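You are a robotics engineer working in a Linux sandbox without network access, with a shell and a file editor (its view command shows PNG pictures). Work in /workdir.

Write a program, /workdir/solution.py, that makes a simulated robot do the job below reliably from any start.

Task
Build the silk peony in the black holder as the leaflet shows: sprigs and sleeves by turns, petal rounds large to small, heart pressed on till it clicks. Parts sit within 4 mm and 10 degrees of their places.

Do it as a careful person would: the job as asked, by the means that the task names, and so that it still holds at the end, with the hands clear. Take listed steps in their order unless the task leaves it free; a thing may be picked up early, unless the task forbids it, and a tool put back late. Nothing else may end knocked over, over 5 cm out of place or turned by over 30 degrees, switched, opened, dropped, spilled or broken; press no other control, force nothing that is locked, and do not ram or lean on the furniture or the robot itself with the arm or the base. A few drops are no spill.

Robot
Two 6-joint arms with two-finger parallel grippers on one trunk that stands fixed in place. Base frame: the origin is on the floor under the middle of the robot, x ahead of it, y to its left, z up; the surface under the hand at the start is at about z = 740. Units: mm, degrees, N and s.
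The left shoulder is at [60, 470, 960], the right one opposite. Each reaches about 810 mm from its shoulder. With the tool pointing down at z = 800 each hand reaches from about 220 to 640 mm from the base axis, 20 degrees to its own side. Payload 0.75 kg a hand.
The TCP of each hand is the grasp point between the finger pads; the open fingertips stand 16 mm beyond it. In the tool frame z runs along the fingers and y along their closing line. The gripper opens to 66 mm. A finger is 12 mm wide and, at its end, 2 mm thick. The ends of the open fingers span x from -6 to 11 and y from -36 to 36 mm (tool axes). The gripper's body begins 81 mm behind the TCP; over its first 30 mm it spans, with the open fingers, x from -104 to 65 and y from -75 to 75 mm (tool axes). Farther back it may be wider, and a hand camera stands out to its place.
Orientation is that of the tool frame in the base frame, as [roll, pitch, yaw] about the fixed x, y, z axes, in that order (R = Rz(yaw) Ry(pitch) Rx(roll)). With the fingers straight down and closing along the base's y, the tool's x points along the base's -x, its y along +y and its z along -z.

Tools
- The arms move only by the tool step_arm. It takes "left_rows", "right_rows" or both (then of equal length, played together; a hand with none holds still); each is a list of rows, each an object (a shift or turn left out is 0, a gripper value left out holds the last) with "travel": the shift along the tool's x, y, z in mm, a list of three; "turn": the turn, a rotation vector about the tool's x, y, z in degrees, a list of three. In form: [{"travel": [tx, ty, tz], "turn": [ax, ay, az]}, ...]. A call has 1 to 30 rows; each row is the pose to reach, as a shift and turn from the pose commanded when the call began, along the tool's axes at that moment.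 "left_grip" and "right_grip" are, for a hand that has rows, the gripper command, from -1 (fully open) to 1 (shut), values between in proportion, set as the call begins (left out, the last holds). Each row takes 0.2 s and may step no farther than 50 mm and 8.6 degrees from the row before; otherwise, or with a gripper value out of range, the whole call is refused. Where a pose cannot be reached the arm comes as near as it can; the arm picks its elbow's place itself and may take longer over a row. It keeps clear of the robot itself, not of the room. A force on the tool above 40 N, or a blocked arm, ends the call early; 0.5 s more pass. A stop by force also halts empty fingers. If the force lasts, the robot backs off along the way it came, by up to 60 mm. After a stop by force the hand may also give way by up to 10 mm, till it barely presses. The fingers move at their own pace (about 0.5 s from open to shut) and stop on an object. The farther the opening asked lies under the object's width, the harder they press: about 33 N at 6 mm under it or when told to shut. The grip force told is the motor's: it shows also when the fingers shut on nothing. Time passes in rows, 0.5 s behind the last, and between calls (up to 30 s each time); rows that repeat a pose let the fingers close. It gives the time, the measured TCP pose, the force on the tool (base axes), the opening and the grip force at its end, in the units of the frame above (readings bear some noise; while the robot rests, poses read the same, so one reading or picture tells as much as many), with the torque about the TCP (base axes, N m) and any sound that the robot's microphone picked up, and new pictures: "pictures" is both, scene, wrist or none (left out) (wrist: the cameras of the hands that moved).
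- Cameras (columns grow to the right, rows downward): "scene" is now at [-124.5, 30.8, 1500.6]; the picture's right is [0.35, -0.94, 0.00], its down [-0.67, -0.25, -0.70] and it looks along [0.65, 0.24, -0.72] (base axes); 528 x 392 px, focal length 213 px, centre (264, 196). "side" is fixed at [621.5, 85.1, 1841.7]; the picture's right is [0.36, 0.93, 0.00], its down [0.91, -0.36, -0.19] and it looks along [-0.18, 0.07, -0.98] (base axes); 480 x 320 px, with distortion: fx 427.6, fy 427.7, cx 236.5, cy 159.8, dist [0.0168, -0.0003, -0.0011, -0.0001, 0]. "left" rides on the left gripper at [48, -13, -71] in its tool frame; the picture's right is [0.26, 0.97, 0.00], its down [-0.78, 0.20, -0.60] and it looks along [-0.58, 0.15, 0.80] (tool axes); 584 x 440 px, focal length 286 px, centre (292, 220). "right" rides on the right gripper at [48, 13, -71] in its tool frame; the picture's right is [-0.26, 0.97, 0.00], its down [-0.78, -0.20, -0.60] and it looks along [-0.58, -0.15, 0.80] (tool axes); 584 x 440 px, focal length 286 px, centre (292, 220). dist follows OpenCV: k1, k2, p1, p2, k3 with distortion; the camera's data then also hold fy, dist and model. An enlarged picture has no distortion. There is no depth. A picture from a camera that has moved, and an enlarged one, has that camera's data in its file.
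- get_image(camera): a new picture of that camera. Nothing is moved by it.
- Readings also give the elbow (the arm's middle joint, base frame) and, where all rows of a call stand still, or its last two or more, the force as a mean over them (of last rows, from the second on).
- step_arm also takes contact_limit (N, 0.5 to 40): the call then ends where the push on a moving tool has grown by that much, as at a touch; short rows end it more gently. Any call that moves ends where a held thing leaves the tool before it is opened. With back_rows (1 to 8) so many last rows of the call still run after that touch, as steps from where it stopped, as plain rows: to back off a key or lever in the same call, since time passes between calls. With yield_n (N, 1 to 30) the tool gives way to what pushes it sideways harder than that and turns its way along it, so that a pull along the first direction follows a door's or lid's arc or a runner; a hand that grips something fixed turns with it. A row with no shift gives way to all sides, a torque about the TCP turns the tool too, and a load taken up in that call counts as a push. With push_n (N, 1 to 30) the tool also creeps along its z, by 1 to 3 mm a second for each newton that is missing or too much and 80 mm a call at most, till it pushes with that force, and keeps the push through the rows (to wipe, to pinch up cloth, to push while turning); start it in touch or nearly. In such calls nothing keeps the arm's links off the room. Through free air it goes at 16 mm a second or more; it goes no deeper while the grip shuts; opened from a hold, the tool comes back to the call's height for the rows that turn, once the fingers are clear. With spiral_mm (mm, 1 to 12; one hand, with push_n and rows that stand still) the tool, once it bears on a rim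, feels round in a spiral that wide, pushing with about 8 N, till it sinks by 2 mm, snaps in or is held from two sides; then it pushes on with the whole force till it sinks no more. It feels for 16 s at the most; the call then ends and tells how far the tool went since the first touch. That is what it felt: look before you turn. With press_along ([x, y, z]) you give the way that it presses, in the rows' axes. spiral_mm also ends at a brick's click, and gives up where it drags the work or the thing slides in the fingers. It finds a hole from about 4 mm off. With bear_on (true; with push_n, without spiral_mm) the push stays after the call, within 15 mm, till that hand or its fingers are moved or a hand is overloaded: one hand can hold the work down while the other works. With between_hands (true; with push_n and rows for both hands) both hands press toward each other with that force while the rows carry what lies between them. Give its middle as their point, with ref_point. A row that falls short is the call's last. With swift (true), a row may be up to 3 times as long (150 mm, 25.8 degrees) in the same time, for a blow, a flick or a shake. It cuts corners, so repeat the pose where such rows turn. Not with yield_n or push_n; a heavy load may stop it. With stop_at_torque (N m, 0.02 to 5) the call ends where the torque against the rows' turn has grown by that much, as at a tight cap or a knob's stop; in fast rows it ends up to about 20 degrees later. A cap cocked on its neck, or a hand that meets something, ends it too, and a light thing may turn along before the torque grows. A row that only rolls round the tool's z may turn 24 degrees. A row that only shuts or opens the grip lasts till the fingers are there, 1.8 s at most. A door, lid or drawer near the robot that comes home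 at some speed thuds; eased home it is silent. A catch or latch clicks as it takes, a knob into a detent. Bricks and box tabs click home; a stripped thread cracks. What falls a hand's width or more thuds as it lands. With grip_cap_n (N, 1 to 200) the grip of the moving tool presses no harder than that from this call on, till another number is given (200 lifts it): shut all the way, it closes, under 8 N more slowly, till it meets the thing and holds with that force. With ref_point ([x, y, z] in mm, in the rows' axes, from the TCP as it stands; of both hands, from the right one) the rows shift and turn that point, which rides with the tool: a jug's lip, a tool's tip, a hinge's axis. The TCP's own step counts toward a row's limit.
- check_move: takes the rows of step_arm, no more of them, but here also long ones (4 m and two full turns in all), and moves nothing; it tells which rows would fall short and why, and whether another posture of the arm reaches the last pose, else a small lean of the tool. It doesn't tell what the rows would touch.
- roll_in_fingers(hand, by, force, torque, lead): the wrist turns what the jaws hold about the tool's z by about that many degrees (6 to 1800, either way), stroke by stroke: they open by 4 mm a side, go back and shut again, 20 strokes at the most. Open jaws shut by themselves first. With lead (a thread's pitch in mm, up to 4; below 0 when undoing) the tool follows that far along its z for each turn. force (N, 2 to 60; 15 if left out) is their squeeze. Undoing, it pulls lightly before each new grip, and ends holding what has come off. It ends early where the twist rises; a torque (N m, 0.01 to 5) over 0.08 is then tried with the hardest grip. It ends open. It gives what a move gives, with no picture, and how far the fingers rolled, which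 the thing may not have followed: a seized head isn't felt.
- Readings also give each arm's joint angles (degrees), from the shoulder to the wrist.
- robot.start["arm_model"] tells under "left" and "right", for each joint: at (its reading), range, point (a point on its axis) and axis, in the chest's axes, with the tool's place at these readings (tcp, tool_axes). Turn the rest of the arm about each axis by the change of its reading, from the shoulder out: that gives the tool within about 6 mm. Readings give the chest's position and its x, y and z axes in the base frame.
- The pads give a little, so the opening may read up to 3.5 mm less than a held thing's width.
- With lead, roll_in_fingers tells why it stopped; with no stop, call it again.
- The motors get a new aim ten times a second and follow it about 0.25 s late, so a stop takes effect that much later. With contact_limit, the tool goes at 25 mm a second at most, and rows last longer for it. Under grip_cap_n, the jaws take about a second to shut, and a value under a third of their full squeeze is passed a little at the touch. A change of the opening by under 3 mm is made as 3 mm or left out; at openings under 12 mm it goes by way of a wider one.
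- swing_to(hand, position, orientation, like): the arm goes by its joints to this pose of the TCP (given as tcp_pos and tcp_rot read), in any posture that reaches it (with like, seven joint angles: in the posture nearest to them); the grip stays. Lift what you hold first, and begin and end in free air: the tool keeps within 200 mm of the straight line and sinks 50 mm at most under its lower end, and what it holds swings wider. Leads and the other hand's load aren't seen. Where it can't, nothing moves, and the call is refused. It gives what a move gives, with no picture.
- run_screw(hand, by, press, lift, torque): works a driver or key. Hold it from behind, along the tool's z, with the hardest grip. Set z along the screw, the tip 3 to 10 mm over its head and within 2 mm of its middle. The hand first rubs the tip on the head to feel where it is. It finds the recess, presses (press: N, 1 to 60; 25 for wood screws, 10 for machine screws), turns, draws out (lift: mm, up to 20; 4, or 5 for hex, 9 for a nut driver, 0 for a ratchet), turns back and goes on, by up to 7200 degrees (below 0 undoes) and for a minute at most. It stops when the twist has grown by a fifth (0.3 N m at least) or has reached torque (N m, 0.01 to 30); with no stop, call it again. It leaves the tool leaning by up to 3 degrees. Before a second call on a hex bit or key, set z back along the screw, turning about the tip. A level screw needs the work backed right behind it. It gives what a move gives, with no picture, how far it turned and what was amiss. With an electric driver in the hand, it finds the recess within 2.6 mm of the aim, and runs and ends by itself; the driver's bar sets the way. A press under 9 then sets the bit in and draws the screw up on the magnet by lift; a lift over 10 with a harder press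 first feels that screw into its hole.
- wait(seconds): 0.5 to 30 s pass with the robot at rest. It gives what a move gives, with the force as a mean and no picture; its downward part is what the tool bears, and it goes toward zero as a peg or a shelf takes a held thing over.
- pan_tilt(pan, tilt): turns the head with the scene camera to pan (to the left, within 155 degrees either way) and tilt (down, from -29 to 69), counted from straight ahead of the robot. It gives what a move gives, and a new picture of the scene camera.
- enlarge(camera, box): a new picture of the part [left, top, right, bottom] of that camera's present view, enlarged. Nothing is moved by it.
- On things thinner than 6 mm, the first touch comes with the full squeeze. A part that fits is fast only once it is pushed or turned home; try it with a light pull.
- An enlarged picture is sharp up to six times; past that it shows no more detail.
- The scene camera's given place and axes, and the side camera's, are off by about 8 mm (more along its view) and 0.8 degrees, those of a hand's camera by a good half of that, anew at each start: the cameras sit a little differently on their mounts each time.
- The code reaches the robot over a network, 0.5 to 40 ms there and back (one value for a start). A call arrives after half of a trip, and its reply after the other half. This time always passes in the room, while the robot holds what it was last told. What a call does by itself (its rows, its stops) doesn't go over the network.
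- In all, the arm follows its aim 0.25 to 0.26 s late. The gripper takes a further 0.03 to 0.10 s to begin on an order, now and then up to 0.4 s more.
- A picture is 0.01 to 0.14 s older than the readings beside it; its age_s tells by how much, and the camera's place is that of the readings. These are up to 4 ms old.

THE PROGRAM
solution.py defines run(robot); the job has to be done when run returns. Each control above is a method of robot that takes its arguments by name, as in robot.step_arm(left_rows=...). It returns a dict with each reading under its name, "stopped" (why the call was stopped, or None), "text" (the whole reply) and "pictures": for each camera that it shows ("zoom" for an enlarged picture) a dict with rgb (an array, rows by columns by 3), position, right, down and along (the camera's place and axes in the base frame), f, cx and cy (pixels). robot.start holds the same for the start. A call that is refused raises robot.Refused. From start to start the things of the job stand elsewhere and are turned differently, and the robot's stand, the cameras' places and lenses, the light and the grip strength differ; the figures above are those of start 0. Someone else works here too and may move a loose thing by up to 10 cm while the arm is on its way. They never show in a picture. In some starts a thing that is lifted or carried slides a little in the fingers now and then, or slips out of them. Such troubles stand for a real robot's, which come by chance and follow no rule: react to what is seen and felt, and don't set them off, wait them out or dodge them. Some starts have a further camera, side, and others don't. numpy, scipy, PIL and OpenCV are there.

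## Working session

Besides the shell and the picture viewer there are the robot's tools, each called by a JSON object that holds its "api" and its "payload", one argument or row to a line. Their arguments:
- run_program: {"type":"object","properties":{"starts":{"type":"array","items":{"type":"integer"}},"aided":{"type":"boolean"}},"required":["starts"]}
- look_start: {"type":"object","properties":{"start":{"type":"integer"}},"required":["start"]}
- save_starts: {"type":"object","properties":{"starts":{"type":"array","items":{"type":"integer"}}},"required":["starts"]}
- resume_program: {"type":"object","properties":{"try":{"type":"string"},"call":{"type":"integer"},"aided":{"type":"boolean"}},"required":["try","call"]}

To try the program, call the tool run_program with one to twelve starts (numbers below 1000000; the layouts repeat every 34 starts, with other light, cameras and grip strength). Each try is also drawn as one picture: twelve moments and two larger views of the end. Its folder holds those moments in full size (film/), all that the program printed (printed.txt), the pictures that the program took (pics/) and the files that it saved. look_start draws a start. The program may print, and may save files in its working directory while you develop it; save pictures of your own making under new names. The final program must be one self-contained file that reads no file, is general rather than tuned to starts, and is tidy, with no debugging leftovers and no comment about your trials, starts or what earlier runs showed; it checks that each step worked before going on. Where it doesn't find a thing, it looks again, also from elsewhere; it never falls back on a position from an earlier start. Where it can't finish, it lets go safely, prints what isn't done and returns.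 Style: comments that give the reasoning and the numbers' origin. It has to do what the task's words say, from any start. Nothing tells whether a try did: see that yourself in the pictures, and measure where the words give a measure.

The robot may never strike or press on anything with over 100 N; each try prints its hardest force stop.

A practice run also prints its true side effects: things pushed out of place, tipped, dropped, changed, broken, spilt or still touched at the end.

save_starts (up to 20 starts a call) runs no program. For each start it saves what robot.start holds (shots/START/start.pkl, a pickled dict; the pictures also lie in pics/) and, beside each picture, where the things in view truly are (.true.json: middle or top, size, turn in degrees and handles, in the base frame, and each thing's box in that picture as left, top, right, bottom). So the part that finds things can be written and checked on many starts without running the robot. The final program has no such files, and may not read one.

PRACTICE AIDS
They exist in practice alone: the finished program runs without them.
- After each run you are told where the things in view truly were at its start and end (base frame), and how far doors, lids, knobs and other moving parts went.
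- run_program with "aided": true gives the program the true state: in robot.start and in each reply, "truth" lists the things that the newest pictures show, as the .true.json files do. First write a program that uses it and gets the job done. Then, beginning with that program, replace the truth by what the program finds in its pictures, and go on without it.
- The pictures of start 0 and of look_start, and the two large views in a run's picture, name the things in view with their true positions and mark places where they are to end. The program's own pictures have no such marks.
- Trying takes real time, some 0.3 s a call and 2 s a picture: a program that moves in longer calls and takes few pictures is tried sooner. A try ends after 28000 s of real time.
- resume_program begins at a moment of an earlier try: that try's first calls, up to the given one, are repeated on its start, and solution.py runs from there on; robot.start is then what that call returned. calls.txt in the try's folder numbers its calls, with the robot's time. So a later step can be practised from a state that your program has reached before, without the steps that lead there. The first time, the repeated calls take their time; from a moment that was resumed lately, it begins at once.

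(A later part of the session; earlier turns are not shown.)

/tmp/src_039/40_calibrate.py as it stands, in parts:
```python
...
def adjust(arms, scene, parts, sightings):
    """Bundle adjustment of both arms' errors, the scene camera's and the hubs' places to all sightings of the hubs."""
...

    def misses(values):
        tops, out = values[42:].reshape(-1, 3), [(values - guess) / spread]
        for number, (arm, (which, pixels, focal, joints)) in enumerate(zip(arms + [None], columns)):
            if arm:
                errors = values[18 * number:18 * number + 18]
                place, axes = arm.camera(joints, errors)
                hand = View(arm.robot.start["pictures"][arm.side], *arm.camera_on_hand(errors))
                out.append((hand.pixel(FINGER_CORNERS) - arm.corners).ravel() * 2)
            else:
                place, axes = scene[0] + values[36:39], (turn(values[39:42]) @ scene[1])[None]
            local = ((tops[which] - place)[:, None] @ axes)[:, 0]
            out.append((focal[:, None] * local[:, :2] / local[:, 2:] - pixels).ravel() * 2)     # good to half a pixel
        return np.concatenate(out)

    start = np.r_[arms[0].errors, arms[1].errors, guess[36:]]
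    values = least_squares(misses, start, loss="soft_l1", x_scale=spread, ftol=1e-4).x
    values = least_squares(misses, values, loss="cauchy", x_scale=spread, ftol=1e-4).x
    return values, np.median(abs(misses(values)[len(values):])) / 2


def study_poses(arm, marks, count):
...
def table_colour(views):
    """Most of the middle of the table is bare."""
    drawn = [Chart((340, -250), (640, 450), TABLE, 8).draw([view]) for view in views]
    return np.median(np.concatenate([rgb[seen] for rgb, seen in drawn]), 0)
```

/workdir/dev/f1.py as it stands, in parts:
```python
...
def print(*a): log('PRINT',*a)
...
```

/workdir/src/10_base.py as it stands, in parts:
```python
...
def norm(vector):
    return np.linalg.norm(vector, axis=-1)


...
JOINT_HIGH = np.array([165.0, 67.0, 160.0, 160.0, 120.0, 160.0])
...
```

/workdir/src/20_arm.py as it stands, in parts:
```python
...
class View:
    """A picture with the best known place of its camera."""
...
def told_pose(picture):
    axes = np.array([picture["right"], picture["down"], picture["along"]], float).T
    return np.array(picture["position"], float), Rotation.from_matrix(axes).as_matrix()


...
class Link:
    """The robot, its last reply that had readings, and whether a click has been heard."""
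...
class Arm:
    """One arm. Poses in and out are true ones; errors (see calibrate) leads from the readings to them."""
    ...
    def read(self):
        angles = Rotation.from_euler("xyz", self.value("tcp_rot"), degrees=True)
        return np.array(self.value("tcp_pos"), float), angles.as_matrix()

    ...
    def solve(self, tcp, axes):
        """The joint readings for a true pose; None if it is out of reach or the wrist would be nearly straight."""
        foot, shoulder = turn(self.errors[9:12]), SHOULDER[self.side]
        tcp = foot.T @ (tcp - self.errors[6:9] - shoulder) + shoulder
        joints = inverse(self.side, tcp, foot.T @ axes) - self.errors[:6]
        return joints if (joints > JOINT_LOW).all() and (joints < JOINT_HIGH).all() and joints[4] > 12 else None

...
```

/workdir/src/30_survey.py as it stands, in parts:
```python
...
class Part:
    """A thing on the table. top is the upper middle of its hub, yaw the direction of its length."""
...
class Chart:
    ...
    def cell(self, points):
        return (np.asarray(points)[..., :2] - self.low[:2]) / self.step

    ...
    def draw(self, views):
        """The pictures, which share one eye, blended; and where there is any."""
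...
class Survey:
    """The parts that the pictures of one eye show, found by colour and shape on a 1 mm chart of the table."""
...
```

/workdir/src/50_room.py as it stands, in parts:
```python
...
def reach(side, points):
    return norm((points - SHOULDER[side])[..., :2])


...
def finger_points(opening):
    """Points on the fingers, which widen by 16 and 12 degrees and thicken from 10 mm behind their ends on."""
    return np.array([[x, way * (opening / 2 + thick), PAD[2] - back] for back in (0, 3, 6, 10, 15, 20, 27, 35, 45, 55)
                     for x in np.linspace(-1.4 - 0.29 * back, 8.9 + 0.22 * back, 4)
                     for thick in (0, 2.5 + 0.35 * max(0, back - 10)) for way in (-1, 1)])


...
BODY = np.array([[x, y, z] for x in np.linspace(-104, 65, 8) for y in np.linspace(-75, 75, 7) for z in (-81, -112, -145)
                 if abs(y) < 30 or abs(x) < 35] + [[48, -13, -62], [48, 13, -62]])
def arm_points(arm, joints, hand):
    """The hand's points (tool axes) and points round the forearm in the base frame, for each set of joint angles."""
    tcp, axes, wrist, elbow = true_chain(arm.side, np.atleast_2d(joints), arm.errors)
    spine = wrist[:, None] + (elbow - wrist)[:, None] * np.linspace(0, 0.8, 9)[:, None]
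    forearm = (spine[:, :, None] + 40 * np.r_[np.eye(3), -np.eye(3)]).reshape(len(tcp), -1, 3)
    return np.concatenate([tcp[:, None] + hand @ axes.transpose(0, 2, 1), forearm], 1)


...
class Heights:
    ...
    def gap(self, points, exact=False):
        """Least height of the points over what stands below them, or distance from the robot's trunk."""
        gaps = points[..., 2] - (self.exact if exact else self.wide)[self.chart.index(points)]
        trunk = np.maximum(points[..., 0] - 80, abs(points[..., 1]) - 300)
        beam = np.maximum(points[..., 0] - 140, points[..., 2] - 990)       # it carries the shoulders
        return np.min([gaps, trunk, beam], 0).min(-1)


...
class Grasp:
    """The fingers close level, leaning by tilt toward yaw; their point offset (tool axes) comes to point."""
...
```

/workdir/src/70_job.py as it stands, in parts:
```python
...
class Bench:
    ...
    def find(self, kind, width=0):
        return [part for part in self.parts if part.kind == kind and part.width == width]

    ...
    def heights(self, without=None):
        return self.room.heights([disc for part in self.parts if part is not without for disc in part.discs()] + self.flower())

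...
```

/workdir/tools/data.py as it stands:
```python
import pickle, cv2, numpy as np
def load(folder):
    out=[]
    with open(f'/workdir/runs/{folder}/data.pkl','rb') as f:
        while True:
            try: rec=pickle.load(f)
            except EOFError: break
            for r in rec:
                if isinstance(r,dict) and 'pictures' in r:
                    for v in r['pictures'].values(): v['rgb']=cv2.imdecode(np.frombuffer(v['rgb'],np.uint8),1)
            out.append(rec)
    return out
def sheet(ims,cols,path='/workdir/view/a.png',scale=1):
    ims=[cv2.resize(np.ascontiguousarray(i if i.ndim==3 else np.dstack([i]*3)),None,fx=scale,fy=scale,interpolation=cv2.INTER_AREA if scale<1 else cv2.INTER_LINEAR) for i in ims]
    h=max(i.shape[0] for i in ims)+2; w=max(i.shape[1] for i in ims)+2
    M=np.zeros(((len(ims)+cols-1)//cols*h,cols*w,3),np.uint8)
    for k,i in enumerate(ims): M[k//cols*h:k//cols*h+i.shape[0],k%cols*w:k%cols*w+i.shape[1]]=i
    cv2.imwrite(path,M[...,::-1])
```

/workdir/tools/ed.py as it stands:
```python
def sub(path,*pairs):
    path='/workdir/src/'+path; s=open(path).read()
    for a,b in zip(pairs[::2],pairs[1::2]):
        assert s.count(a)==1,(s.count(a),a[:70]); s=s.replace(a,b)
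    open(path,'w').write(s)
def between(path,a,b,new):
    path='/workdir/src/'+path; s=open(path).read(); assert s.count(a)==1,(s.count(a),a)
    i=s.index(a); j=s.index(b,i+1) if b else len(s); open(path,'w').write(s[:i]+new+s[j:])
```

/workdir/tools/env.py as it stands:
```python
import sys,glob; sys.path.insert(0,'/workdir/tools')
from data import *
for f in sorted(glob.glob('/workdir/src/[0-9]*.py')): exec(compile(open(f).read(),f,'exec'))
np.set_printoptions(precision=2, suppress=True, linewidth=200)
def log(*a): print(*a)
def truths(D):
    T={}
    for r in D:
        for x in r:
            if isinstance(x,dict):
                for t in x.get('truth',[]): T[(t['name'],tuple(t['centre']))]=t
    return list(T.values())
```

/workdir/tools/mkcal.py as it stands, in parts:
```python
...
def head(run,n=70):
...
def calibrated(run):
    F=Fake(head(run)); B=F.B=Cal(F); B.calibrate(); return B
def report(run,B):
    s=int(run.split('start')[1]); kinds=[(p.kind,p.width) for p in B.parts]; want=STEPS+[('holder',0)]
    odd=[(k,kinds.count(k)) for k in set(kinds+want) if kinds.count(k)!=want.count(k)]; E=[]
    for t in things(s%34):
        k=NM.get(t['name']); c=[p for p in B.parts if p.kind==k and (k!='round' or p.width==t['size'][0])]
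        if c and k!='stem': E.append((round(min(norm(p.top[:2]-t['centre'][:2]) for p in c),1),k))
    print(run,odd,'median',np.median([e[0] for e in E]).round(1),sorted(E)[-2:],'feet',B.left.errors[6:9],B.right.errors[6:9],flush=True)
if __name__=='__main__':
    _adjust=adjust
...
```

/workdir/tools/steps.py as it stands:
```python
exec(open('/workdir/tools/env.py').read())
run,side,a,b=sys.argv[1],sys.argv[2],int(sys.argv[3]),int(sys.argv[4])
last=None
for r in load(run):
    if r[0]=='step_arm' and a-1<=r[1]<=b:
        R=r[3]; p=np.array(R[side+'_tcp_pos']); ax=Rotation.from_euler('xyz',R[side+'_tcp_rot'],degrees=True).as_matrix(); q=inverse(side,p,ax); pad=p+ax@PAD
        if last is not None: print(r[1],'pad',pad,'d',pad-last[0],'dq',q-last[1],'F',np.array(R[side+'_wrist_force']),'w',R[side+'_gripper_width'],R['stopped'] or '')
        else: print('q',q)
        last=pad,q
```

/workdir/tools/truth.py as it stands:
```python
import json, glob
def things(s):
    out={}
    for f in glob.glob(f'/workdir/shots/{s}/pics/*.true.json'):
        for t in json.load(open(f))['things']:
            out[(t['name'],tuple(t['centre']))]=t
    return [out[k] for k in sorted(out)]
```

```bash
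cd /workdir; cat > /tmp/t.py <<'E'
exec(open('/workdir/tools/ed.py').read())
sub('src/40_calibrate.py','''    def misses(values):
        tops, out = values[42:].reshape(-1, 3), [(values - guess) / spread]
''','''    def misses(values):
        tops, out = values[42:].reshape(-1, 3), []
''','''        return np.concatenate(out)

    start = np.r_[arms[0].errors, arms[1].errors, guess[36:]]
    values = least_squares(misses, start, loss="soft_l1", x_scale=spread, ftol=1e-4).x
    values = least_squares(misses, values, loss="cauchy", x_scale=spread, ftol=1e-4).x
    return values, np.median(abs(misses(values)[len(values):])) / 2
''','''        return np.concatenate(out)

    def fit(start, damped):         # a sighting may be false, so large misses count for less
        return least_squares(lambda values: np.r_[(values - guess) / spread, damped(misses(values))], start, x_scale=spread, ftol=1e-4).x

    values = fit(fit(np.r_[arms[0].errors, arms[1].errors, guess[36:]], lambda miss: miss / (1 + miss ** 2) ** 0.25), np.arcsinh)
    return values, np.median(abs(misses(values))) / 2
''')
E
python3 /tmp/t.py; cat > tools/tcal.py <<'E'
exec(open('/workdir/tools/env.py').read())
import pickle,time
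from truth import things
NM={'stem holder':'holder','leaf sprig':'sprig','stem sleeve':'sleeve','calyx':'calyx','petal round':'round'}
for f in sys.argv[1:]:
    calls,start=pickle.load(open(f,'rb')); s=int(f.split('start')[1][:-4])
    class R: pass
    R.start=start; link=Link(R); arms=[Arm(link,'left'),Arm(link,'right')]; t=time.time()
    for A,scene,P,S in calls:
        for a,x in zip(arms,A): a.corners=x[2]
        parts=[Part(k,top,0,w) for k,top,w in P]
        v,miss=adjust(arms,scene,parts,S)
        for a,e in zip(arms,v[:36].reshape(2,18)): a.errors=e
    T=np.array([t['centre'][:2] for t in things(s%34) if t['name'] in NM]); tops=v[42:].reshape(-1,3)
    E=np.array([p[:2]-T[norm(T-p[:2]).argmin()] for p in tops])
    print(f'{s:3d} miss {miss:.2f} hubs med {np.median(norm(E)):.1f} mean',E.mean(0),'L',v[:15].round(1),'Rfoot',v[24:27].round(1),f'{time.time()-t:.0f}s',[len(x) for x in S],flush=True)
E
export OMP_NUM_THREADS=1; ls cal/*.pkl | xargs -P2 -n5 python3 tools/tcal.py
```

```text
 13 miss 0.08 hubs med 4.1 mean [ 2.18 -3.35] L [  0.1   0.6  -0.5   0.4  -0.7   1.1   0.3  -0.8   0.4   0.   -0.2  -0.    7.   -0.4 -11.1] Rfoot [-4.9 -0.9 -0.2] 1s [40, 65, 26]
 21 miss 0.11 hubs med 11.5 mean [-11.78   1.69] L [ -0.7  -0.4  -0.5   1.6   0.1  -2.3 -15.7   0.9  -1.   -0.    0.4   0.    1.5  -4.6   0. ] Rfoot [ 0.5 -1.2  1.7] 1s [39, 58, 32]
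 14 miss 0.08 hubs med 4.1 mean [ 3.31 -2.41] L [-1.2  0.6  0.4  3.4 -0.5 -1.   1.5 -1.5  1.9 -0.3 -0.6  0.1  2.8 -2.5 -0.8] Rfoot [-1.1 -1.4 -0.8] 1s [35, 69, 25]
  7 miss 0.10 hubs med 3.9 mean [2.14 2.6 ] L [-0.6  0.3 -0.5  0.7  3.5 -2.6  6.2  1.4 -0.   0.1 -0.   0.  -0.5 -0.6  1.8] Rfoot [-0.3 -0.3 -1.5] 1s [38, 61, 27]
  4 miss 0.09 hubs med 5.0 mean [2.43 3.21] L [-1.7 -0.2  0.1  3.4  1.2  4.6  0.9  1.6 -0.2 -0.1  0.2  0.1 -1.  -0.8  1.1] Rfoot [-0.4 -0.3 -1.9] 1s [40, 68, 33]
 15 miss 0.13 hubs med 3.9 mean [ 3.2  -2.54] L [ 0.1  1.2 -0.2  0.1 -1.9 -2.3 -1.5  0.1  1.7 -0.2 -0.7 -0.   5.1 -3.4 -8.7] Rfoot [ 0.5  0.3 -1.8] 2s [40, 65, 27]
 16 miss 0.10 hubs med 3.0 mean [ -8.04 -14.26] L [-0.4  0.1 -0.1  0.7  0.4  1.3  1.9  1.8 -0.2 -0.1 -0.1  0.   4.2 -1.7 -4.6] Rfoot [-0.7 -0.6 -0.4] 1s [42, 63, 26]
 10 miss 0.09 hubs med 6.2 mean [4.22 4.57] L [ 0.  -0.1 -0.2 -0.9 -0.4  1.3  0.2  0.9  0.3  0.1  0.2 -0.  -1.2  4.6 -2.7] Rfoot [3.2 1.7 0. ] 1s [51, 71, 37]
 17 miss 0.11 hubs med 4.5 mean [ 0.53 -4.2 ] L [-0.2 -0.8 -0.2  2.4 -1.3  2.7 -0.4  0.9  0.   0.1  0.8  0.   1.5 -1.8 -3.6] Rfoot [-0.2 -1.1  0.5] 1s [40, 78, 27]
 12 miss 0.14 hubs med 5.0 mean [-12.71  -0.16] L [ 0.6  0.3  0.  -1.4  0.9  4.1  0.5 -0.8  1.   0.2 -0.2 -0.  -3.4  2.1  0.1] Rfoot [ 3.1  0.9 -0.3] 1s [51, 79, 27]
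 18 miss 0.09 hubs med 1.7 mean [1.63 0.15] L [  0.3   0.2  -0.3   0.5  -1.   -0.6  -0.1   4.8  -1.   -0.1  -0.   -0.    0.8   2.5 -11.8] Rfoot [-0.4 -1.5  0.2] 1s [38, 79, 27]
  1 miss 0.10 hubs med 3.7 mean [-3.56  1.28] L [ 0.7 -0.7 -0.3 -2.8  2.2 -3.2  1.6 -2.3 -0.7  0.3  0.8 -0.  -1.7  0.3  8.4] Rfoot [-0.4  4.5  1.7] 1s [54, 84, 34]
 19 miss 0.10 hubs med 4.1 mean [1.55 3.8 ] L [ 0.7 -0.2  0.  -3.6  1.2 -1.2  2.6 -2.  -1.1  0.3  0.1 -0.  -5.5  1.8  3.1] Rfoot [-1.4  4.8 -0.8] 1s [46, 71, 31]
 11 miss 0.09 hubs med 2.3 mean [ 0.38 -2.18] L [ 0.4  0.4 -0.1 -0.5 -0.6 -1.8 -0.8 -0.8  0.3  0.1 -0.3 -0.   0.5 -0.2 -4.7] Rfoot [-0.2  0.4 -0.1] 1s [49, 83, 31]
  3 miss 0.10 hubs med 4.7 mean [-0.76 -4.14] L [ 1.1  0.1  0.5 -2.1 -2.1 -0.2  0.2 -2.3  0.8  0.2 -0.3 -0.1 -0.   1.   6.9] Rfoot [-9.8  0.7 -1.2] 1s [46, 54, 28]
  2 miss 0.08 hubs med 3.0 mean [ 1.33 -2.22] L [ 0.5 -0.6 -0.1 -0.9 -1.1 -0.1 -0.5 -0.2 -0.8  0.1  0.7 -0.   2.7  3.9 -6.8] Rfoot [ 0.9  1.4 -1.8] 1s [38, 61, 26]
  6 miss 0.10 hubs med 6.6 mean [-4.99 -3.78] L [ 0.6 -0.2  0.3 -0.1 -1.1 -5.3 -1.7  0.5  0.8  0.1 -0.1 -0.   1.3 -0.7 -0.7] Rfoot [ 1.8 -2.9 -0.9] 1s [45, 72, 24]
 22 miss 0.07 hubs med 2.4 mean [ 2.39 -0.13] L [ 0.2 -0.  -0.1 -0.4 -1.   1.8 -0.7  0.2  0.2 -0.   0.1 -0.   4.3 -2.4 -0.8] Rfoot [ 0.3 -0.7  0.2] 1s [40, 80, 37]
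  8 miss 0.11 hubs med 3.6 mean [ 0.64 -3.24] L [-0.1 -0.4 -0.2  1.7 -1.9 -1.4 -3.5  0.9  0.2 -0.2  0.5  0.  -1.5  1.1 -8.7] Rfoot [ 1.  -2.9  0.9] 1s [43, 69, 25]
 31 miss 0.17 hubs med 0.9 mean [0.24 0.7 ] L [-0.   1.  -0.6  0.   0.1  4.3 -1.7  2.4 -0.9  0.1 -0.7  0.   1.2  2.2 -2. ] Rfoot [0.4 0.2 0.5] 1s [40, 55, 28]
  5 miss 0.13 hubs med 7.8 mean [-4.54 -5.5 ] L [ 0.3  0.   0.   1.3 -1.2 -0.  -2.6  0.2 -1.2 -0.1 -0.2 -0.  -5.5  0.3 -4.7] Rfoot [ 1.1 -2.1  0.4] 1s [33, 80, 28]
 89 miss 0.11 hubs med 7.4 mean [-4.73 -5.84] L [ 0.1  0.1 -0.6  1.6  0.1 -2.1 -2.1  0.6 -0.3 -0.2  0.3 -0.  -4.   1.1  3.1] Rfoot [ 1.2 -3.7 -0.4] 1s [43, 69, 28]
100 miss 0.09 hubs med 3.6 mean [2.31 2.48] L [ 0.5  0.4 -0.2 -2.7  0.4 -0.9 -0.4 -0.9 -0.4  0.  -0.3 -0.   1.5 -1.6 -2.5] Rfoot [-1.4  1.4  0.1] 1s [41, 69, 28]
 90 miss 0.11 hubs med 3.7 mean [3.5 1.1] L [ 0.2 -0.4  0.1 -0.4 -1.   1.8  0.4  1.1 -1.8  0.2  0.1 -0.   4.1 -3.8 -3.7] Rfoot [1.1 0.3 1.1] 1s [33, 78, 34]
 68 miss 0.09 hubs med 3.8 mean [3.27 1.12] L [-1.6 -0.6 -0.3  4.   0.3 -1.   0.   2.6 -1.2 -0.2  0.5  0.1 -5.1 -2.3 -0.6] Rfoot [-1.6 -1.8 -1.2] 1s [43, 60, 31]
 96 miss 0.09 hubs med 6.5 mean [-0.98 -5.34] L [ 0.1 -0.2  0.4  1.4 -1.   1.3  0.7 -0.7  0.7 -0.1  0.  -0.  -2.8 -2.1 -0.4] Rfoot [-1.5  1.7 -0.3] 1s [38, 58, 25]
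 70 miss 0.11 hubs med 2.8 mean [ 1.17 -2.43] L [ 0.4 -0.6 -0.  -0.8 -1.3 -0.5 -1.3 -1.8 -0.4 -0.   0.6 -0.   1.4 -3.4 -3.8] Rfoot [ 1.3 -0.2 -0. ] 1s [36, 63, 22]
 99 miss 0.09 hubs med 1.9 mean [0.01 1.89] L [-0.2  0.2 -0.   0.  -0.2  4.4 -2.8  0.6  1.3  0.3 -0.2  0.   7.3 -2.7 -2. ] Rfoot [0.6 2.1 0.2] 1s [35, 51, 29]
 77 miss 0.13 hubs med 12.0 mean [-15.08  10.76] L [ -0.1   0.4  -0.7  -1.4  -5.5  -2.3 -35.4   2.   -0.   -0.    0.1   0.   -6.6  -2.5   6.4] Rfoot [ 1.5 -1.6 -2.6] 2s [38, 70, 32]Traceback (most recent call last):
  File "/tmp/t.py", line 2, in <module>
    sub('src/40_calibrate.py','''    def misses(values):
    ~~~^^^^^^^^^^^^^^^^^^^^^^^^^^^^^^^^^^^^^^^^^^^^^^^^^
            tops, out = values[42:].reshape(-1, 3), [(values - guess) / spread]
            ^^^^^^^^^^^^^^^^^^^^^^^^^^^^^^^^^^^^^^^^^^^^^^^^^^^^^^^^^^^^^^^^^^^
    ...<14 lines>...
        return values, np.median(abs(misses(values))) / 2
        ^^^^^^^^^^^^^^^^^^^^^^^^^^^^^^^^^^^^^^^^^^^^^^^^^
    ''')
    ^^^^
  File "<string>", line 2, in sub
FileNotFoundError: [Errno 2] No such file or directory: '/workdir/src/src/40_calibrate.py'
```

```bash
cd /workdir; cat tools/ed.py; sed -i "s#src/40_calibrate.py#40_calibrate.py#" /tmp/t.py; python3 /tmp/t.py; export OMP_NUM_THREADS=1; ls cal/*.pkl | xargs -P2 -n5 python3 tools/tcal.py | sort -n | cut -c1-190
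```

```text
def sub(path,*pairs):
    path='/workdir/src/'+path; s=open(path).read()
    for a,b in zip(pairs[::2],pairs[1::2]):
        assert s.count(a)==1,(s.count(a),a[:70]); s=s.replace(a,b)
    open(path,'w').write(s)
def between(path,a,b,new):
    path='/workdir/src/'+path; s=open(path).read(); assert s.count(a)==1,(s.count(a),a)
    i=s.index(a); j=s.index(b,i+1) if b else len(s); open(path,'w').write(s[:i]+new+s[j:])
  1 miss 0.11 hubs med 3.1 mean [-2.99  0.77] L [ 0.7 -0.7 -0.3 -2.8  2.2 -3.2  2.2 -2.8 -0.8  0.3  0.8 -0.  -1.7  0.3  8.4] Rfoot [0.2 3.9 1.7] 1s [54, 84, 34]
  2 miss 0.09 hubs med 2.9 mean [ 1.36 -2.14] L [ 0.5 -0.6 -0.1 -0.9 -1.1 -0.1 -0.7 -0.2 -1.   0.1  0.6 -0.   2.7  4.5 -6.5] Rfoot [ 1.1  1.5 -1.7] 1s [38, 61, 26]
  3 miss 0.11 hubs med 2.7 mean [ 1.44 -2.26] L [ 0.9  0.1  0.5 -2.1 -2.1 -1.   0.6 -2.2  0.7  0.2 -0.3 -0.  -0.5  0.5  6.8] Rfoot [-4.8  0.6 -1.3] 1s [46, 54, 28]
  4 miss 0.10 hubs med 5.0 mean [2.48 3.29] L [-1.7 -0.2  0.1  3.4  1.2  4.6  1.   1.7  0.1 -0.2  0.2  0.1 -0.9 -0.4  1.2] Rfoot [-0.6 -0.2 -2. ] 1s [40, 68, 33]
  5 miss 0.13 hubs med 7.6 mean [-4.42 -5.44] L [ 0.2  0.   0.   1.3 -1.2 -0.  -2.9  0.1 -1.1 -0.1 -0.2 -0.  -5.6  0.3 -4.6] Rfoot [ 1.5 -2.3  0.7] 1s [33, 80, 28]
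  6 miss 0.11 hubs med 6.7 mean [-5.02 -3.87] L [ 0.6  0.   0.2 -0.1 -1.  -4.9 -2.1  0.3 -0.1  0.  -0.2 -0.   1.  -0.2 -1.3] Rfoot [ 2.  -3.  -0.5] 1s [45, 72, 24]
  7 miss 0.11 hubs med 4.5 mean [1.79 3.49] L [-0.7  0.2 -0.6  0.7  3.5 -2.6  4.5  1.5 -0.4  0.1 -0.   0.  -0.4 -0.5  1.7] Rfoot [ 0.1 -0.2 -1.6] 1s [38, 61, 27]
  8 miss 0.12 hubs med 4.2 mean [ 1.08 -3.75] L [-0.2 -0.4 -0.2  1.7 -1.9 -1.4 -3.3  0.5  0.  -0.2  0.5  0.  -1.5  1.  -8.7] Rfoot [ 1.4 -3.2  0.7] 1s [43, 69, 25]
 10 miss 0.10 hubs med 6.3 mean [4.31 4.53] L [ 0.1 -0.1 -0.2 -0.9 -0.4  1.3  0.3  1.2  0.3  0.1  0.2 -0.  -1.3  4.3 -2.8] Rfoot [ 2.8  2.  -0.1] 1s [51, 71, 37]
 11 miss 0.10 hubs med 2.3 mean [ 0.34 -2.13] L [ 0.4  0.4 -0.1 -0.5 -0.6 -1.8 -0.8 -0.7  0.4  0.1 -0.3 -0.   0.5 -0.2 -4.7] Rfoot [-0.3  0.4 -0.2] 1s [49, 83, 31]
 12 miss 0.14 hubs med 4.6 mean [-12.29  -0.35] L [ 0.6  0.3  0.  -1.4  0.9  4.   1.2 -0.9  1.1  0.2 -0.2 -0.  -3.4  2.1  0. ] Rfoot [ 3.2  1.  -0.2] 1s [51, 79, 27]
 13 miss 0.10 hubs med 4.5 mean [ 2.91 -3.23] L [  0.1   0.6  -0.6   0.4  -0.7   1.1   0.6  -0.9   0.5  -0.   -0.3  -0.    6.8  -0.2 -11.3] Rfoot [-3.8 -0.9  0.1] 1s [40, 65, 26]
 14 miss 0.09 hubs med 4.3 mean [ 3.37 -2.58] L [-1.2  0.6  0.4  3.4 -0.5 -1.   1.4 -1.8  1.9 -0.2 -0.6  0.1  2.8 -2.5 -0.8] Rfoot [-1.  -1.7 -0.9] 1s [35, 69, 25]
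 15 miss 0.15 hubs med 3.7 mean [ 2.99 -2.38] L [ 0.1  1.1 -0.2  0.1 -1.9 -2.3 -1.5  0.1  1.5 -0.2 -0.7 -0.   5.2 -3.  -8.7] Rfoot [ 0.3  0.4 -1.7] 1s [40, 65, 27]
 16 miss 0.10 hubs med 2.9 mean [ -8.11 -14.16] L [-0.4  0.1 -0.1  0.7  0.4  1.3  1.9  2.  -0.2 -0.1 -0.1  0.   4.2 -1.6 -4.6] Rfoot [-0.9 -0.4 -0.3] 1s [42, 63, 26]
 17 miss 0.12 hubs med 4.6 mean [ 0.54 -4.3 ] L [-0.2 -0.7 -0.2  2.4 -1.3  2.7 -0.5  0.9 -0.1  0.   0.8  0.   1.6 -1.9 -3.6] Rfoot [-0.1 -1.1  0.6] 1s [40, 78, 27]
 18 miss 0.09 hubs med 1.9 mean [ 1.73 -0.5 ] L [  0.3   0.2  -0.4   0.5  -1.   -0.5  -0.3   4.2  -1.   -0.1  -0.   -0.    0.9   3.  -11.6] Rfoot [-0.4 -2.3 -0.2] 1s [38, 79, 27]
 19 miss 0.10 hubs med 3.4 mean [1.49 3.06] L [ 0.7 -0.2  0.  -3.6  1.2 -1.2  2.7 -2.5 -1.2  0.3  0.  -0.  -5.5  1.8  3.1] Rfoot [-1.8  4.2 -1.1] 1s [46, 71, 31]
 21 miss 0.11 hubs med 6.4 mean [-6.54 -1.69] L [-0.2 -0.4 -0.4  1.6  0.1 -2.3 -6.4  1.4 -0.8  0.   0.4  0.   1.5 -4.7 -0.1] Rfoot [ 1.2 -1.   1.8] 1s [39, 58, 32]
 22 miss 0.07 hubs med 2.4 mean [ 2.32 -0.09] L [ 0.1 -0.  -0.1 -0.4 -1.   1.7 -0.8  0.1  0.2 -0.1  0.2 -0.   4.4 -2.3 -0.9] Rfoot [ 0.2 -0.7  0.1] 1s [40, 80, 37]
 31 miss 0.19 hubs med 0.9 mean [0.2  0.95] L [ 0.   0.9 -0.5 -0.   0.   4.4 -1.8  2.8 -0.7  0.2 -0.7 -0.   1.1  3.  -1.4] Rfoot [0.1 0.3 0.2] 1s [40, 55, 28]
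 68 miss 0.10 hubs med 3.9 mean [3.39 1.08] L [-1.6 -0.6 -0.3  4.   0.3 -1.   0.   2.5 -1.3 -0.2  0.5  0.1 -5.1 -2.3 -0.7] Rfoot [-1.6 -1.8 -1.4] 1s [43, 60, 31]
 70 miss 0.13 hubs med 2.9 mean [ 1.29 -2.42] L [ 0.3 -0.3 -0.2 -0.8 -1.2 -0.4 -2.  -2.2 -0.9 -0.2  0.5 -0.   0.6 -3.1 -4.6] Rfoot [ 1.9 -0.5  0.1] 1s [36, 63, 22]
 77 miss 0.15 hubs med 6.1 mean [-1.55  1.96] L [  1.1   0.3  -0.7  -1.4  -5.5  -2.2 -12.3   3.3  -0.5   0.    0.2  -0.1  -6.3  -1.9   6.1] Rfoot [ 3.3 -0.9 -2.6] 1s [38, 70, 32]
 89 miss 0.12 hubs med 7.4 mean [-4.78 -5.82] L [-0.   0.1 -0.6  1.6  0.1 -2.4 -2.7  0.1 -0.5 -0.2  0.3  0.  -4.1  1.1  2.9] Rfoot [ 1.8 -4.1 -0. ] 1s [43, 69, 28]
 90 miss 0.12 hubs med 4.0 mean [3.85 1.1 ] L [ 0.2 -0.4  0.1 -0.4 -1.   1.8  0.8  1.1 -1.6  0.2  0.1 -0.   4.2 -3.8 -3.8] Rfoot [1.4 0.3 1.1] 1s [33, 78, 34]
 96 miss 0.10 hubs med 6.4 mean [-0.61 -5.13] L [ 0.1 -0.2  0.3  1.4 -0.9  1.3  0.8 -0.6  0.6 -0.1  0.  -0.  -2.8 -2.1 -0.5] Rfoot [-1.7  1.7 -0.5] 1s [38, 58, 25]
 99 miss 0.09 hubs med 2.1 mean [0.18 2.07] L [-0.2  0.2 -0.  -0.  -0.2  4.4 -2.8  0.6  1.3  0.3 -0.2  0.   7.4 -2.6 -2.1] Rfoot [0.9 2.1 0.2] 1s [35, 51, 29]
100 miss 0.10 hubs med 3.0 mean [1.02 2.97] L [ 0.5  0.4 -0.1 -2.7  0.4 -1.  -1.5 -1.  -0.6  0.1 -0.3 -0.   1.5 -1.5 -2.5] Rfoot [-2.6  1.3 -0.4] 1s [41, 69, 28]
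```

```bash
cd /workdir; cat > /tmp/t.py <<'E'
import sys; sys.argv=['x']
src=open('/workdir/tools/mkcal.py').read().split("if __name__")[0]; exec(src)
B=calibrated('050_start77'); report('050_start77',B)
p=B.find('round',122)[0]; print(p.top,reach('left',p.top))
H=B.heights(p); JOINT_HIGH[1]=80
for sw in (0,15,30):
  for tilt in (37,40,43,46,49):
    g=Grasp(p,5+sw,tilt); j=B.left.solve(g.tcp,g.axes)
    print(sw,tilt,j, None if j is None else (H.gap(g.tcp + finger_points(g.opening + 1) @ g.axes.T, exact=True),H.gap(arm_points(B.left,j,BODY))))
E
python3 /tmp/t.py
```

```text
050_start77 [] median 9.4 [(np.float64(16.7), 'round'), (np.float64(22.6), 'round')] feet [-8.09  1.92 -0.83] [ 3.56 -2.26 -2.74]
[786.72 512.09 747.5 ] 727.940050602219
0 37 None None
0 40 None None
0 43 [-4.13 73.19 32.64 -1.62 36.96  6.49] (np.float64(2.000026612228794), array([31.87]))
0 46 [-4.09 70.66 39.37 -2.7  29.77  7.59] (np.float64(2.0000266122286803), array([27.57]))
0 49 [-4.06 69.04 44.39 -4.44 23.4   9.33] (np.float64(2.0000266122286803), array([22.84]))
15 37 None None
15 40 None None
15 43 [ -0.64  78.32  22.14 -20.37  46.27  34.57] (np.float64(2.000026612228794), array([31.87]))
15 46 [ -0.36  74.2   32.05 -26.81  38.68  41.38] (np.float64(2.0000266122286803), array([27.57]))
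15 49 [ -0.08  72.08  38.05 -34.63  33.33  49.35] (np.float64(2.0000266122286803), array([22.84]))
30 37 None None
30 40 None None
30 43 None None
30 46 None None
30 49 None None
```

```bash
cd /workdir; grep -h TROUBLE runs/*/log.txt | cut -d' ' -f4- | sed -E 's/[0-9]+ mm petal//; s/stopped short.*/stopped short/' | sort | uniq -c | sort -rn; cat runs/*/log.txt | grep -c ' gripped [a-z0-9]'; cat > tools/slips.py <<'E'
# changes of the opening while something is held
import sys,pickle,glob
for run in sys.argv[1:]:
    w={}; out=[]
    with open(f'{run}/data.pkl','rb') as f:
        while True:
            try: r=pickle.load(f)
            except EOFError: break
            if r[0]=='step_arm':
                for s in('left','right'):
                    x=r[3][s+'_gripper_width']
                    if s+'_grip' in r[2]: w[s]=x if r[2][s+'_grip']==1 else None
                    elif w.get(s) is not None and abs(x-w[s])>0.7: out.append((r[1],s,w[s],x)); w[s]=x
    print(run,out)
E
python3 tools/slips.py runs/050_* runs/042_* runs/041_*
```

```text
     18 the sprig is not where it was
     14 the  round cannot be reached
     10 the place for the stamen is not in sight
     10 the place for the heart is not in sight
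      8 the sprig cannot be reached
      8 the  round was not gripped
      7 the heart did not click
      5 the calyx is not in sight
      5 the  round is not where it was
      4 the stem is not where it was
      4 the stem is not in sight
      4 the sleeve cannot be reached
      4 the sleeve cannot be held over the wire
      3 the wire's tip is not in sight
      3 the sprig was not gripped
      2 the two views of the wire disagree
      2 the sleeve is not where it was
      2 the sleeve did not go in
      2 the right arm has no free way
      1 the underside of the stem is not in sight
      1 the underside of the stamen is not in sight
      1 the underside of the sprig is not in sight
      1 the underside of the  round is not in sight
      1 the two views of the stem disagree
      1 the two views of the sleeve disagree
      1 the two views of the  round disagree
      1 the stem was not gripped
      1 the stamen is not where it was
      1 the sleeve was not gripped
      1 the right arm stopped short
      1 the place for the stem is not in sight
      1 the left arm has no free way
      1 the heart was not gripped
      1 the calyx did not stay in the fingers
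      1 the calyx did not go in
      1 the  round did not stay in the fingers
391
runs/050_start100 []
runs/050_start68 [(1124, 'left', 40.5, 39.7)]
runs/050_start70 [(1002, 'left', 54.4, 53.6)]
runs/050_start77 [(139, 'left', 0.8, 0.0), (140, 'left', 0.0, 0.8)]
runs/050_start89 [(104, 'left', 2.8, 4.7), (105, 'left', 4.7, 3.4), (260, 'left', 13.6, 14.6), (261, 'left', 14.6, 13.6), (1072, 'left', 39.1, 38.4), (1073, 'left', 38.4, 35.0)]
runs/050_start90 [(1054, 'left', 40.6, 38.9)]
runs/050_start96 []
runs/050_start99 [(83, 'left', 18.7, 9.6)]
runs/042_start1 [(1009, 'right', 39.6, 38.9), (1215, 'left', 19.8, 19.0), (1232, 'left', 21.0, 20.0)]
runs/042_start11 [(1011, 'right', 53.2, 52.0)]
runs/042_start2 []
runs/042_start22 []
runs/042_start31 []
runs/042_start5 []
runs/041_start10 []
runs/041_start12 []
runs/041_start13 []
runs/041_start14 []
runs/041_start15 []
runs/041_start16 []
runs/041_start17 []
runs/041_start18 []
runs/041_start19 []
runs/041_start3 []
runs/041_start6 []
runs/041_start8 []
```

```bash
cd /workdir; grep -B3 -A3 "did not stay" runs/*/log.txt | grep -v -e travel -e survey | cut -c1-200; python3 tools/steps.py 050_start89 left 252 263 | cut -c1-200; grep -v -e travel -e survey runs/050_start89/log.txt | awk '$1>=235 && $1<=285' | cut -c1-160
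```

```text
runs/029_start1/log.txt-116 170s inspect 42 mm petal round [523.09  15.27 746.84] [-0.87  0.52 -0.16] 0.1912948945053871
runs/029_start1/log.txt-126 180s down [-2.27  2.19 -6.54] [-3.27 -3.57  0.23]
runs/029_start1/log.txt-127 181s gripped 42 mm petal round 0.0 -44.457119048695716 16 [-0.35  0.   -0.94] [ 7.6   1.17 21.95]
runs/029_start1/log.txt:129 183s TROUBLE the 42 mm petal round did not stay in the fingers
--
runs/031_start21/log.txt-204 293s inspect calyx [477.88 -25.38 751.36] [-6.12 -7.38 -0.64] 0.05027164656581741
runs/031_start21/log.txt-209 299s down [-2.26  2.88 -5.39] [-0.93 -0.51 -0.16]
runs/031_start21/log.txt-210 300s gripped calyx 0.0 -49.014175695411026 24 [-0.42 -0.01 -0.91] [13.45  0.14 26.79]
runs/031_start21/log.txt:212 301s TROUBLE the calyx did not stay in the fingers
runs/031_start21/log.txt-214 303s place [484. -18. 756.] 0
q [ 53.39  59.06  49.76  18.07  42.31 -33.54]
253 pad [ 431.55 -102.84  771.99] d [  3.83  -4.51 -10.21] dq [ 0.06  1.81 -1.18  0.21 -1.8  -0.31] F [-1.6  2.7  4.7] w 21.7 
254 pad [ 429.15 -101.5   757.13] d [ -2.41   1.34 -14.87] dq [-0.02  1.58 -0.48  0.65 -0.09 -0.84] F [-8.7 11.8  4.6] w 21.7 
255 pad [ 430.55 -103.93  750.74] d [ 1.41 -2.43 -6.39] dq [ 0.02  1.48 -1.69 -0.    0.11  0.06] F [-14.2  19.3   3.3] w 21.7 
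256 pad [ 431.24 -105.23  746.24] d [ 0.69 -1.3  -4.5 ] dq [ 0.    0.99 -1.12  0.02  0.15 -0.07] F [-14.8  19.2   5.1] w 21.7 
257 pad [ 431.34 -105.9   743.93] d [ 0.09 -0.67 -2.31] dq [ 0.04  0.53 -0.66 -0.17  0.19  0.19] F [-12.5  17.2   4.6] w 21.7 
258 pad [ 431.31 -105.38  741.12] d [-0.02  0.52 -2.81] dq [-0.03  0.29 -0.06  0.08 -0.1  -0.05] F [-15.2  18.3   5. ] w 21.7 
259 pad [ 431.07 -106.42  741.33] d [-0.25 -1.04  0.21] dq [-0.02  0.25 -0.52  0.33  0.33 -0.46] F [-15.1  19.    5.3] w 13.6 
260 pad [423.03 -94.9  781.01] d [-8.04 11.52 39.68] dq [-0.05 -7.27  6.22 -0.85  2.46  1.08] F [ 12.9 -18.2  -6.2] w 14.6 
261 pad [ 494.94  193.7  1028.76] d [ 71.91 288.6  247.75] dq [-24.68 -48.12  34.5   -7.22  12.14  12.37] F [13.8 -6.9  2.2] w 13.6 
262 pad [ 492.02  194.19 1041.14] d [-2.92  0.49 12.38] dq [ 0.32 -2.14  1.33 -0.43 -1.56  0.23] F [13.3 -6.3  4.3] w 13.6 
263 pad [ 492.24  194.18 1040.35] d [ 0.22 -0.01 -0.79] dq [-0.   -0.01  0.21  0.01 -0.3   0.05] F [12.2 -6.7  4.5] w 13.6 
237 334s above 11 [-0.14  0.24 -0.36]
238 334s enter [ 0.21 -0.47  2.79] [-9.1, 2.6, 4.9]
239 335s enter [-0.25 -0.16  4.92] [-7.6, 3.2, 4.4]
241 338s led 24 [-0.28 -0.67 22.16]
246 351s confirm ('stem', 0) 10.0
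252 362s inspect sprig [ 426.49 -108.25  749.54] [-1.51  1.75  1.04] 0.026145844250050253
258 368s down [ 0.99 -0.49 -0.35] [ 0.21  0.25 -0.09] [4.7 4.6 3.3 5.1 4.6 5. ]
259 369s gripped sprig 13.6 282.0 34 [-0.56 -0.   -0.83] [ 8.2   0.   18.53]
264 377s watch [(10, 205), (90, 205)]
270 390s sight sprig mouth [-0.78 -0.5   0.68] 0.04 end [-0.44 -1.61  0.86] 0.1
281 400s above 5 [0.18 0.15 0.2 ]
282 401s enter [-0.8   0.16  0.29] [1.5, -1.6, 6.1]
283 402s enter [-0.73 -0.14  2.6 ] [1.3, -2.3, 5.5]
284 403s enter [-0.47 -0.56  5.41] [1.8, -1.2, 5.3]
```

```bash
cd /workdir; cat > /tmp/t.py <<'E'
import sys; sys.argv=['x']
src=open('/workdir/tools/mkcal.py').read().split("if __name__")[0]; exec(src)
D=head('050_start96',14)
V=[View(r[3]['pictures']['zoom'],*told_pose(r[3]['pictures']['zoom'])) for r in D if r[0]=='enlarge']
S=Survey(V,table_colour(V)); rgb,_=S.chart.draw(V)
print([(str(p),p.top.round()) for p in S.parts if p.kind in('sprig','sleeve')])
c=S.chart.cell(np.array([470,-220,0])).astype(int); sl=np.s_[c[0]-80:c[0]+60,c[1]-90:c[1]+90]
sheet([np.uint8(rgb[sl])[::-1,::-1],np.uint8(S.colours['green'][sl]*120+S.green[sl]*130)[::-1,::-1]],2,scale=3.5)
for k in('stamen ring','flower heart','calyx'):
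    print(k,[(n,t['centre'],round(t['tilt'])) for n in range(34) for t in things(n) if t['name']==k and (t['centre'][1]<-330 or t['tilt']>4)], 'missing',[n for n in range(34) if not any(t['name']==k for t in things(n))])
print([(n,t['name'],t['centre'],round(t['tilt'])) for n in range(34) for t in things(n) if t['name'] in('stem sleeve','leaf sprig','petal round') and t['tilt']>4])
print({t['name'] for n in range(34) for t in things(n)})
E
python3 /tmp/t.py
```

```text
[('sprig', array([ 408., -233.,  748.])), ('sprig', array([ 634., -166.,  748.])), ('sprig', array([ 471., -231.,  748.])), ('sleeve', array([ 324., -366.,  762.])), ('sleeve', array([440.,  70., 762.])), ('sleeve', array([325., -62., 762.])), ('sleeve', array([ 485., -220.,  762.]))]
stamen ring [(9, [471.0, -243.0, 748.0], 75)] missing [0, 1, 2, 3, 4, 5, 6, 7, 8, 10, 11, 13, 14, 15, 17, 18, 19, 20, 21, 22, 23, 24, 25, 26, 28, 29, 30, 31, 32, 33]
flower heart [] missing [0, 1, 2, 3, 4, 5, 6, 7, 8, 9, 10, 11, 12, 13, 14, 15, 17, 18, 19, 20, 21, 22, 23, 24, 25, 26, 27, 28, 29, 30, 31, 32, 33]
calyx [(11, [361.0, -351.0, 746.0], 0), (14, [404.0, -349.0, 746.0], 0), (17, [443.0, -343.0, 746.0], 0), (18, [527.0, -354.0, 746.0], 0), (28, [476.0, -206.0, 753.0], 17), (29, [306.0, -362.0, 746.0], 0)] missing []
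[(2, 'stem sleeve', [330.0, -140.0, 745.0], 90), (3, 'stem sleeve', [344.0, -110.0, 745.0], 90), (9, 'stem sleeve', [337.0, 78.0, 745.0], 90), (12, 'stem sleeve', [281.0, 32.0, 745.0], 90), (21, 'stem sleeve', [402.0, -53.0, 745.0], 90), (26, 'stem sleeve', [381.0, -127.0, 745.0], 90)]
{'stem holder', 'flower heart', 'stamen ring', 'petal round', 'stem sleeve', 'calyx', 'flower stem', 'leaf sprig'}
```

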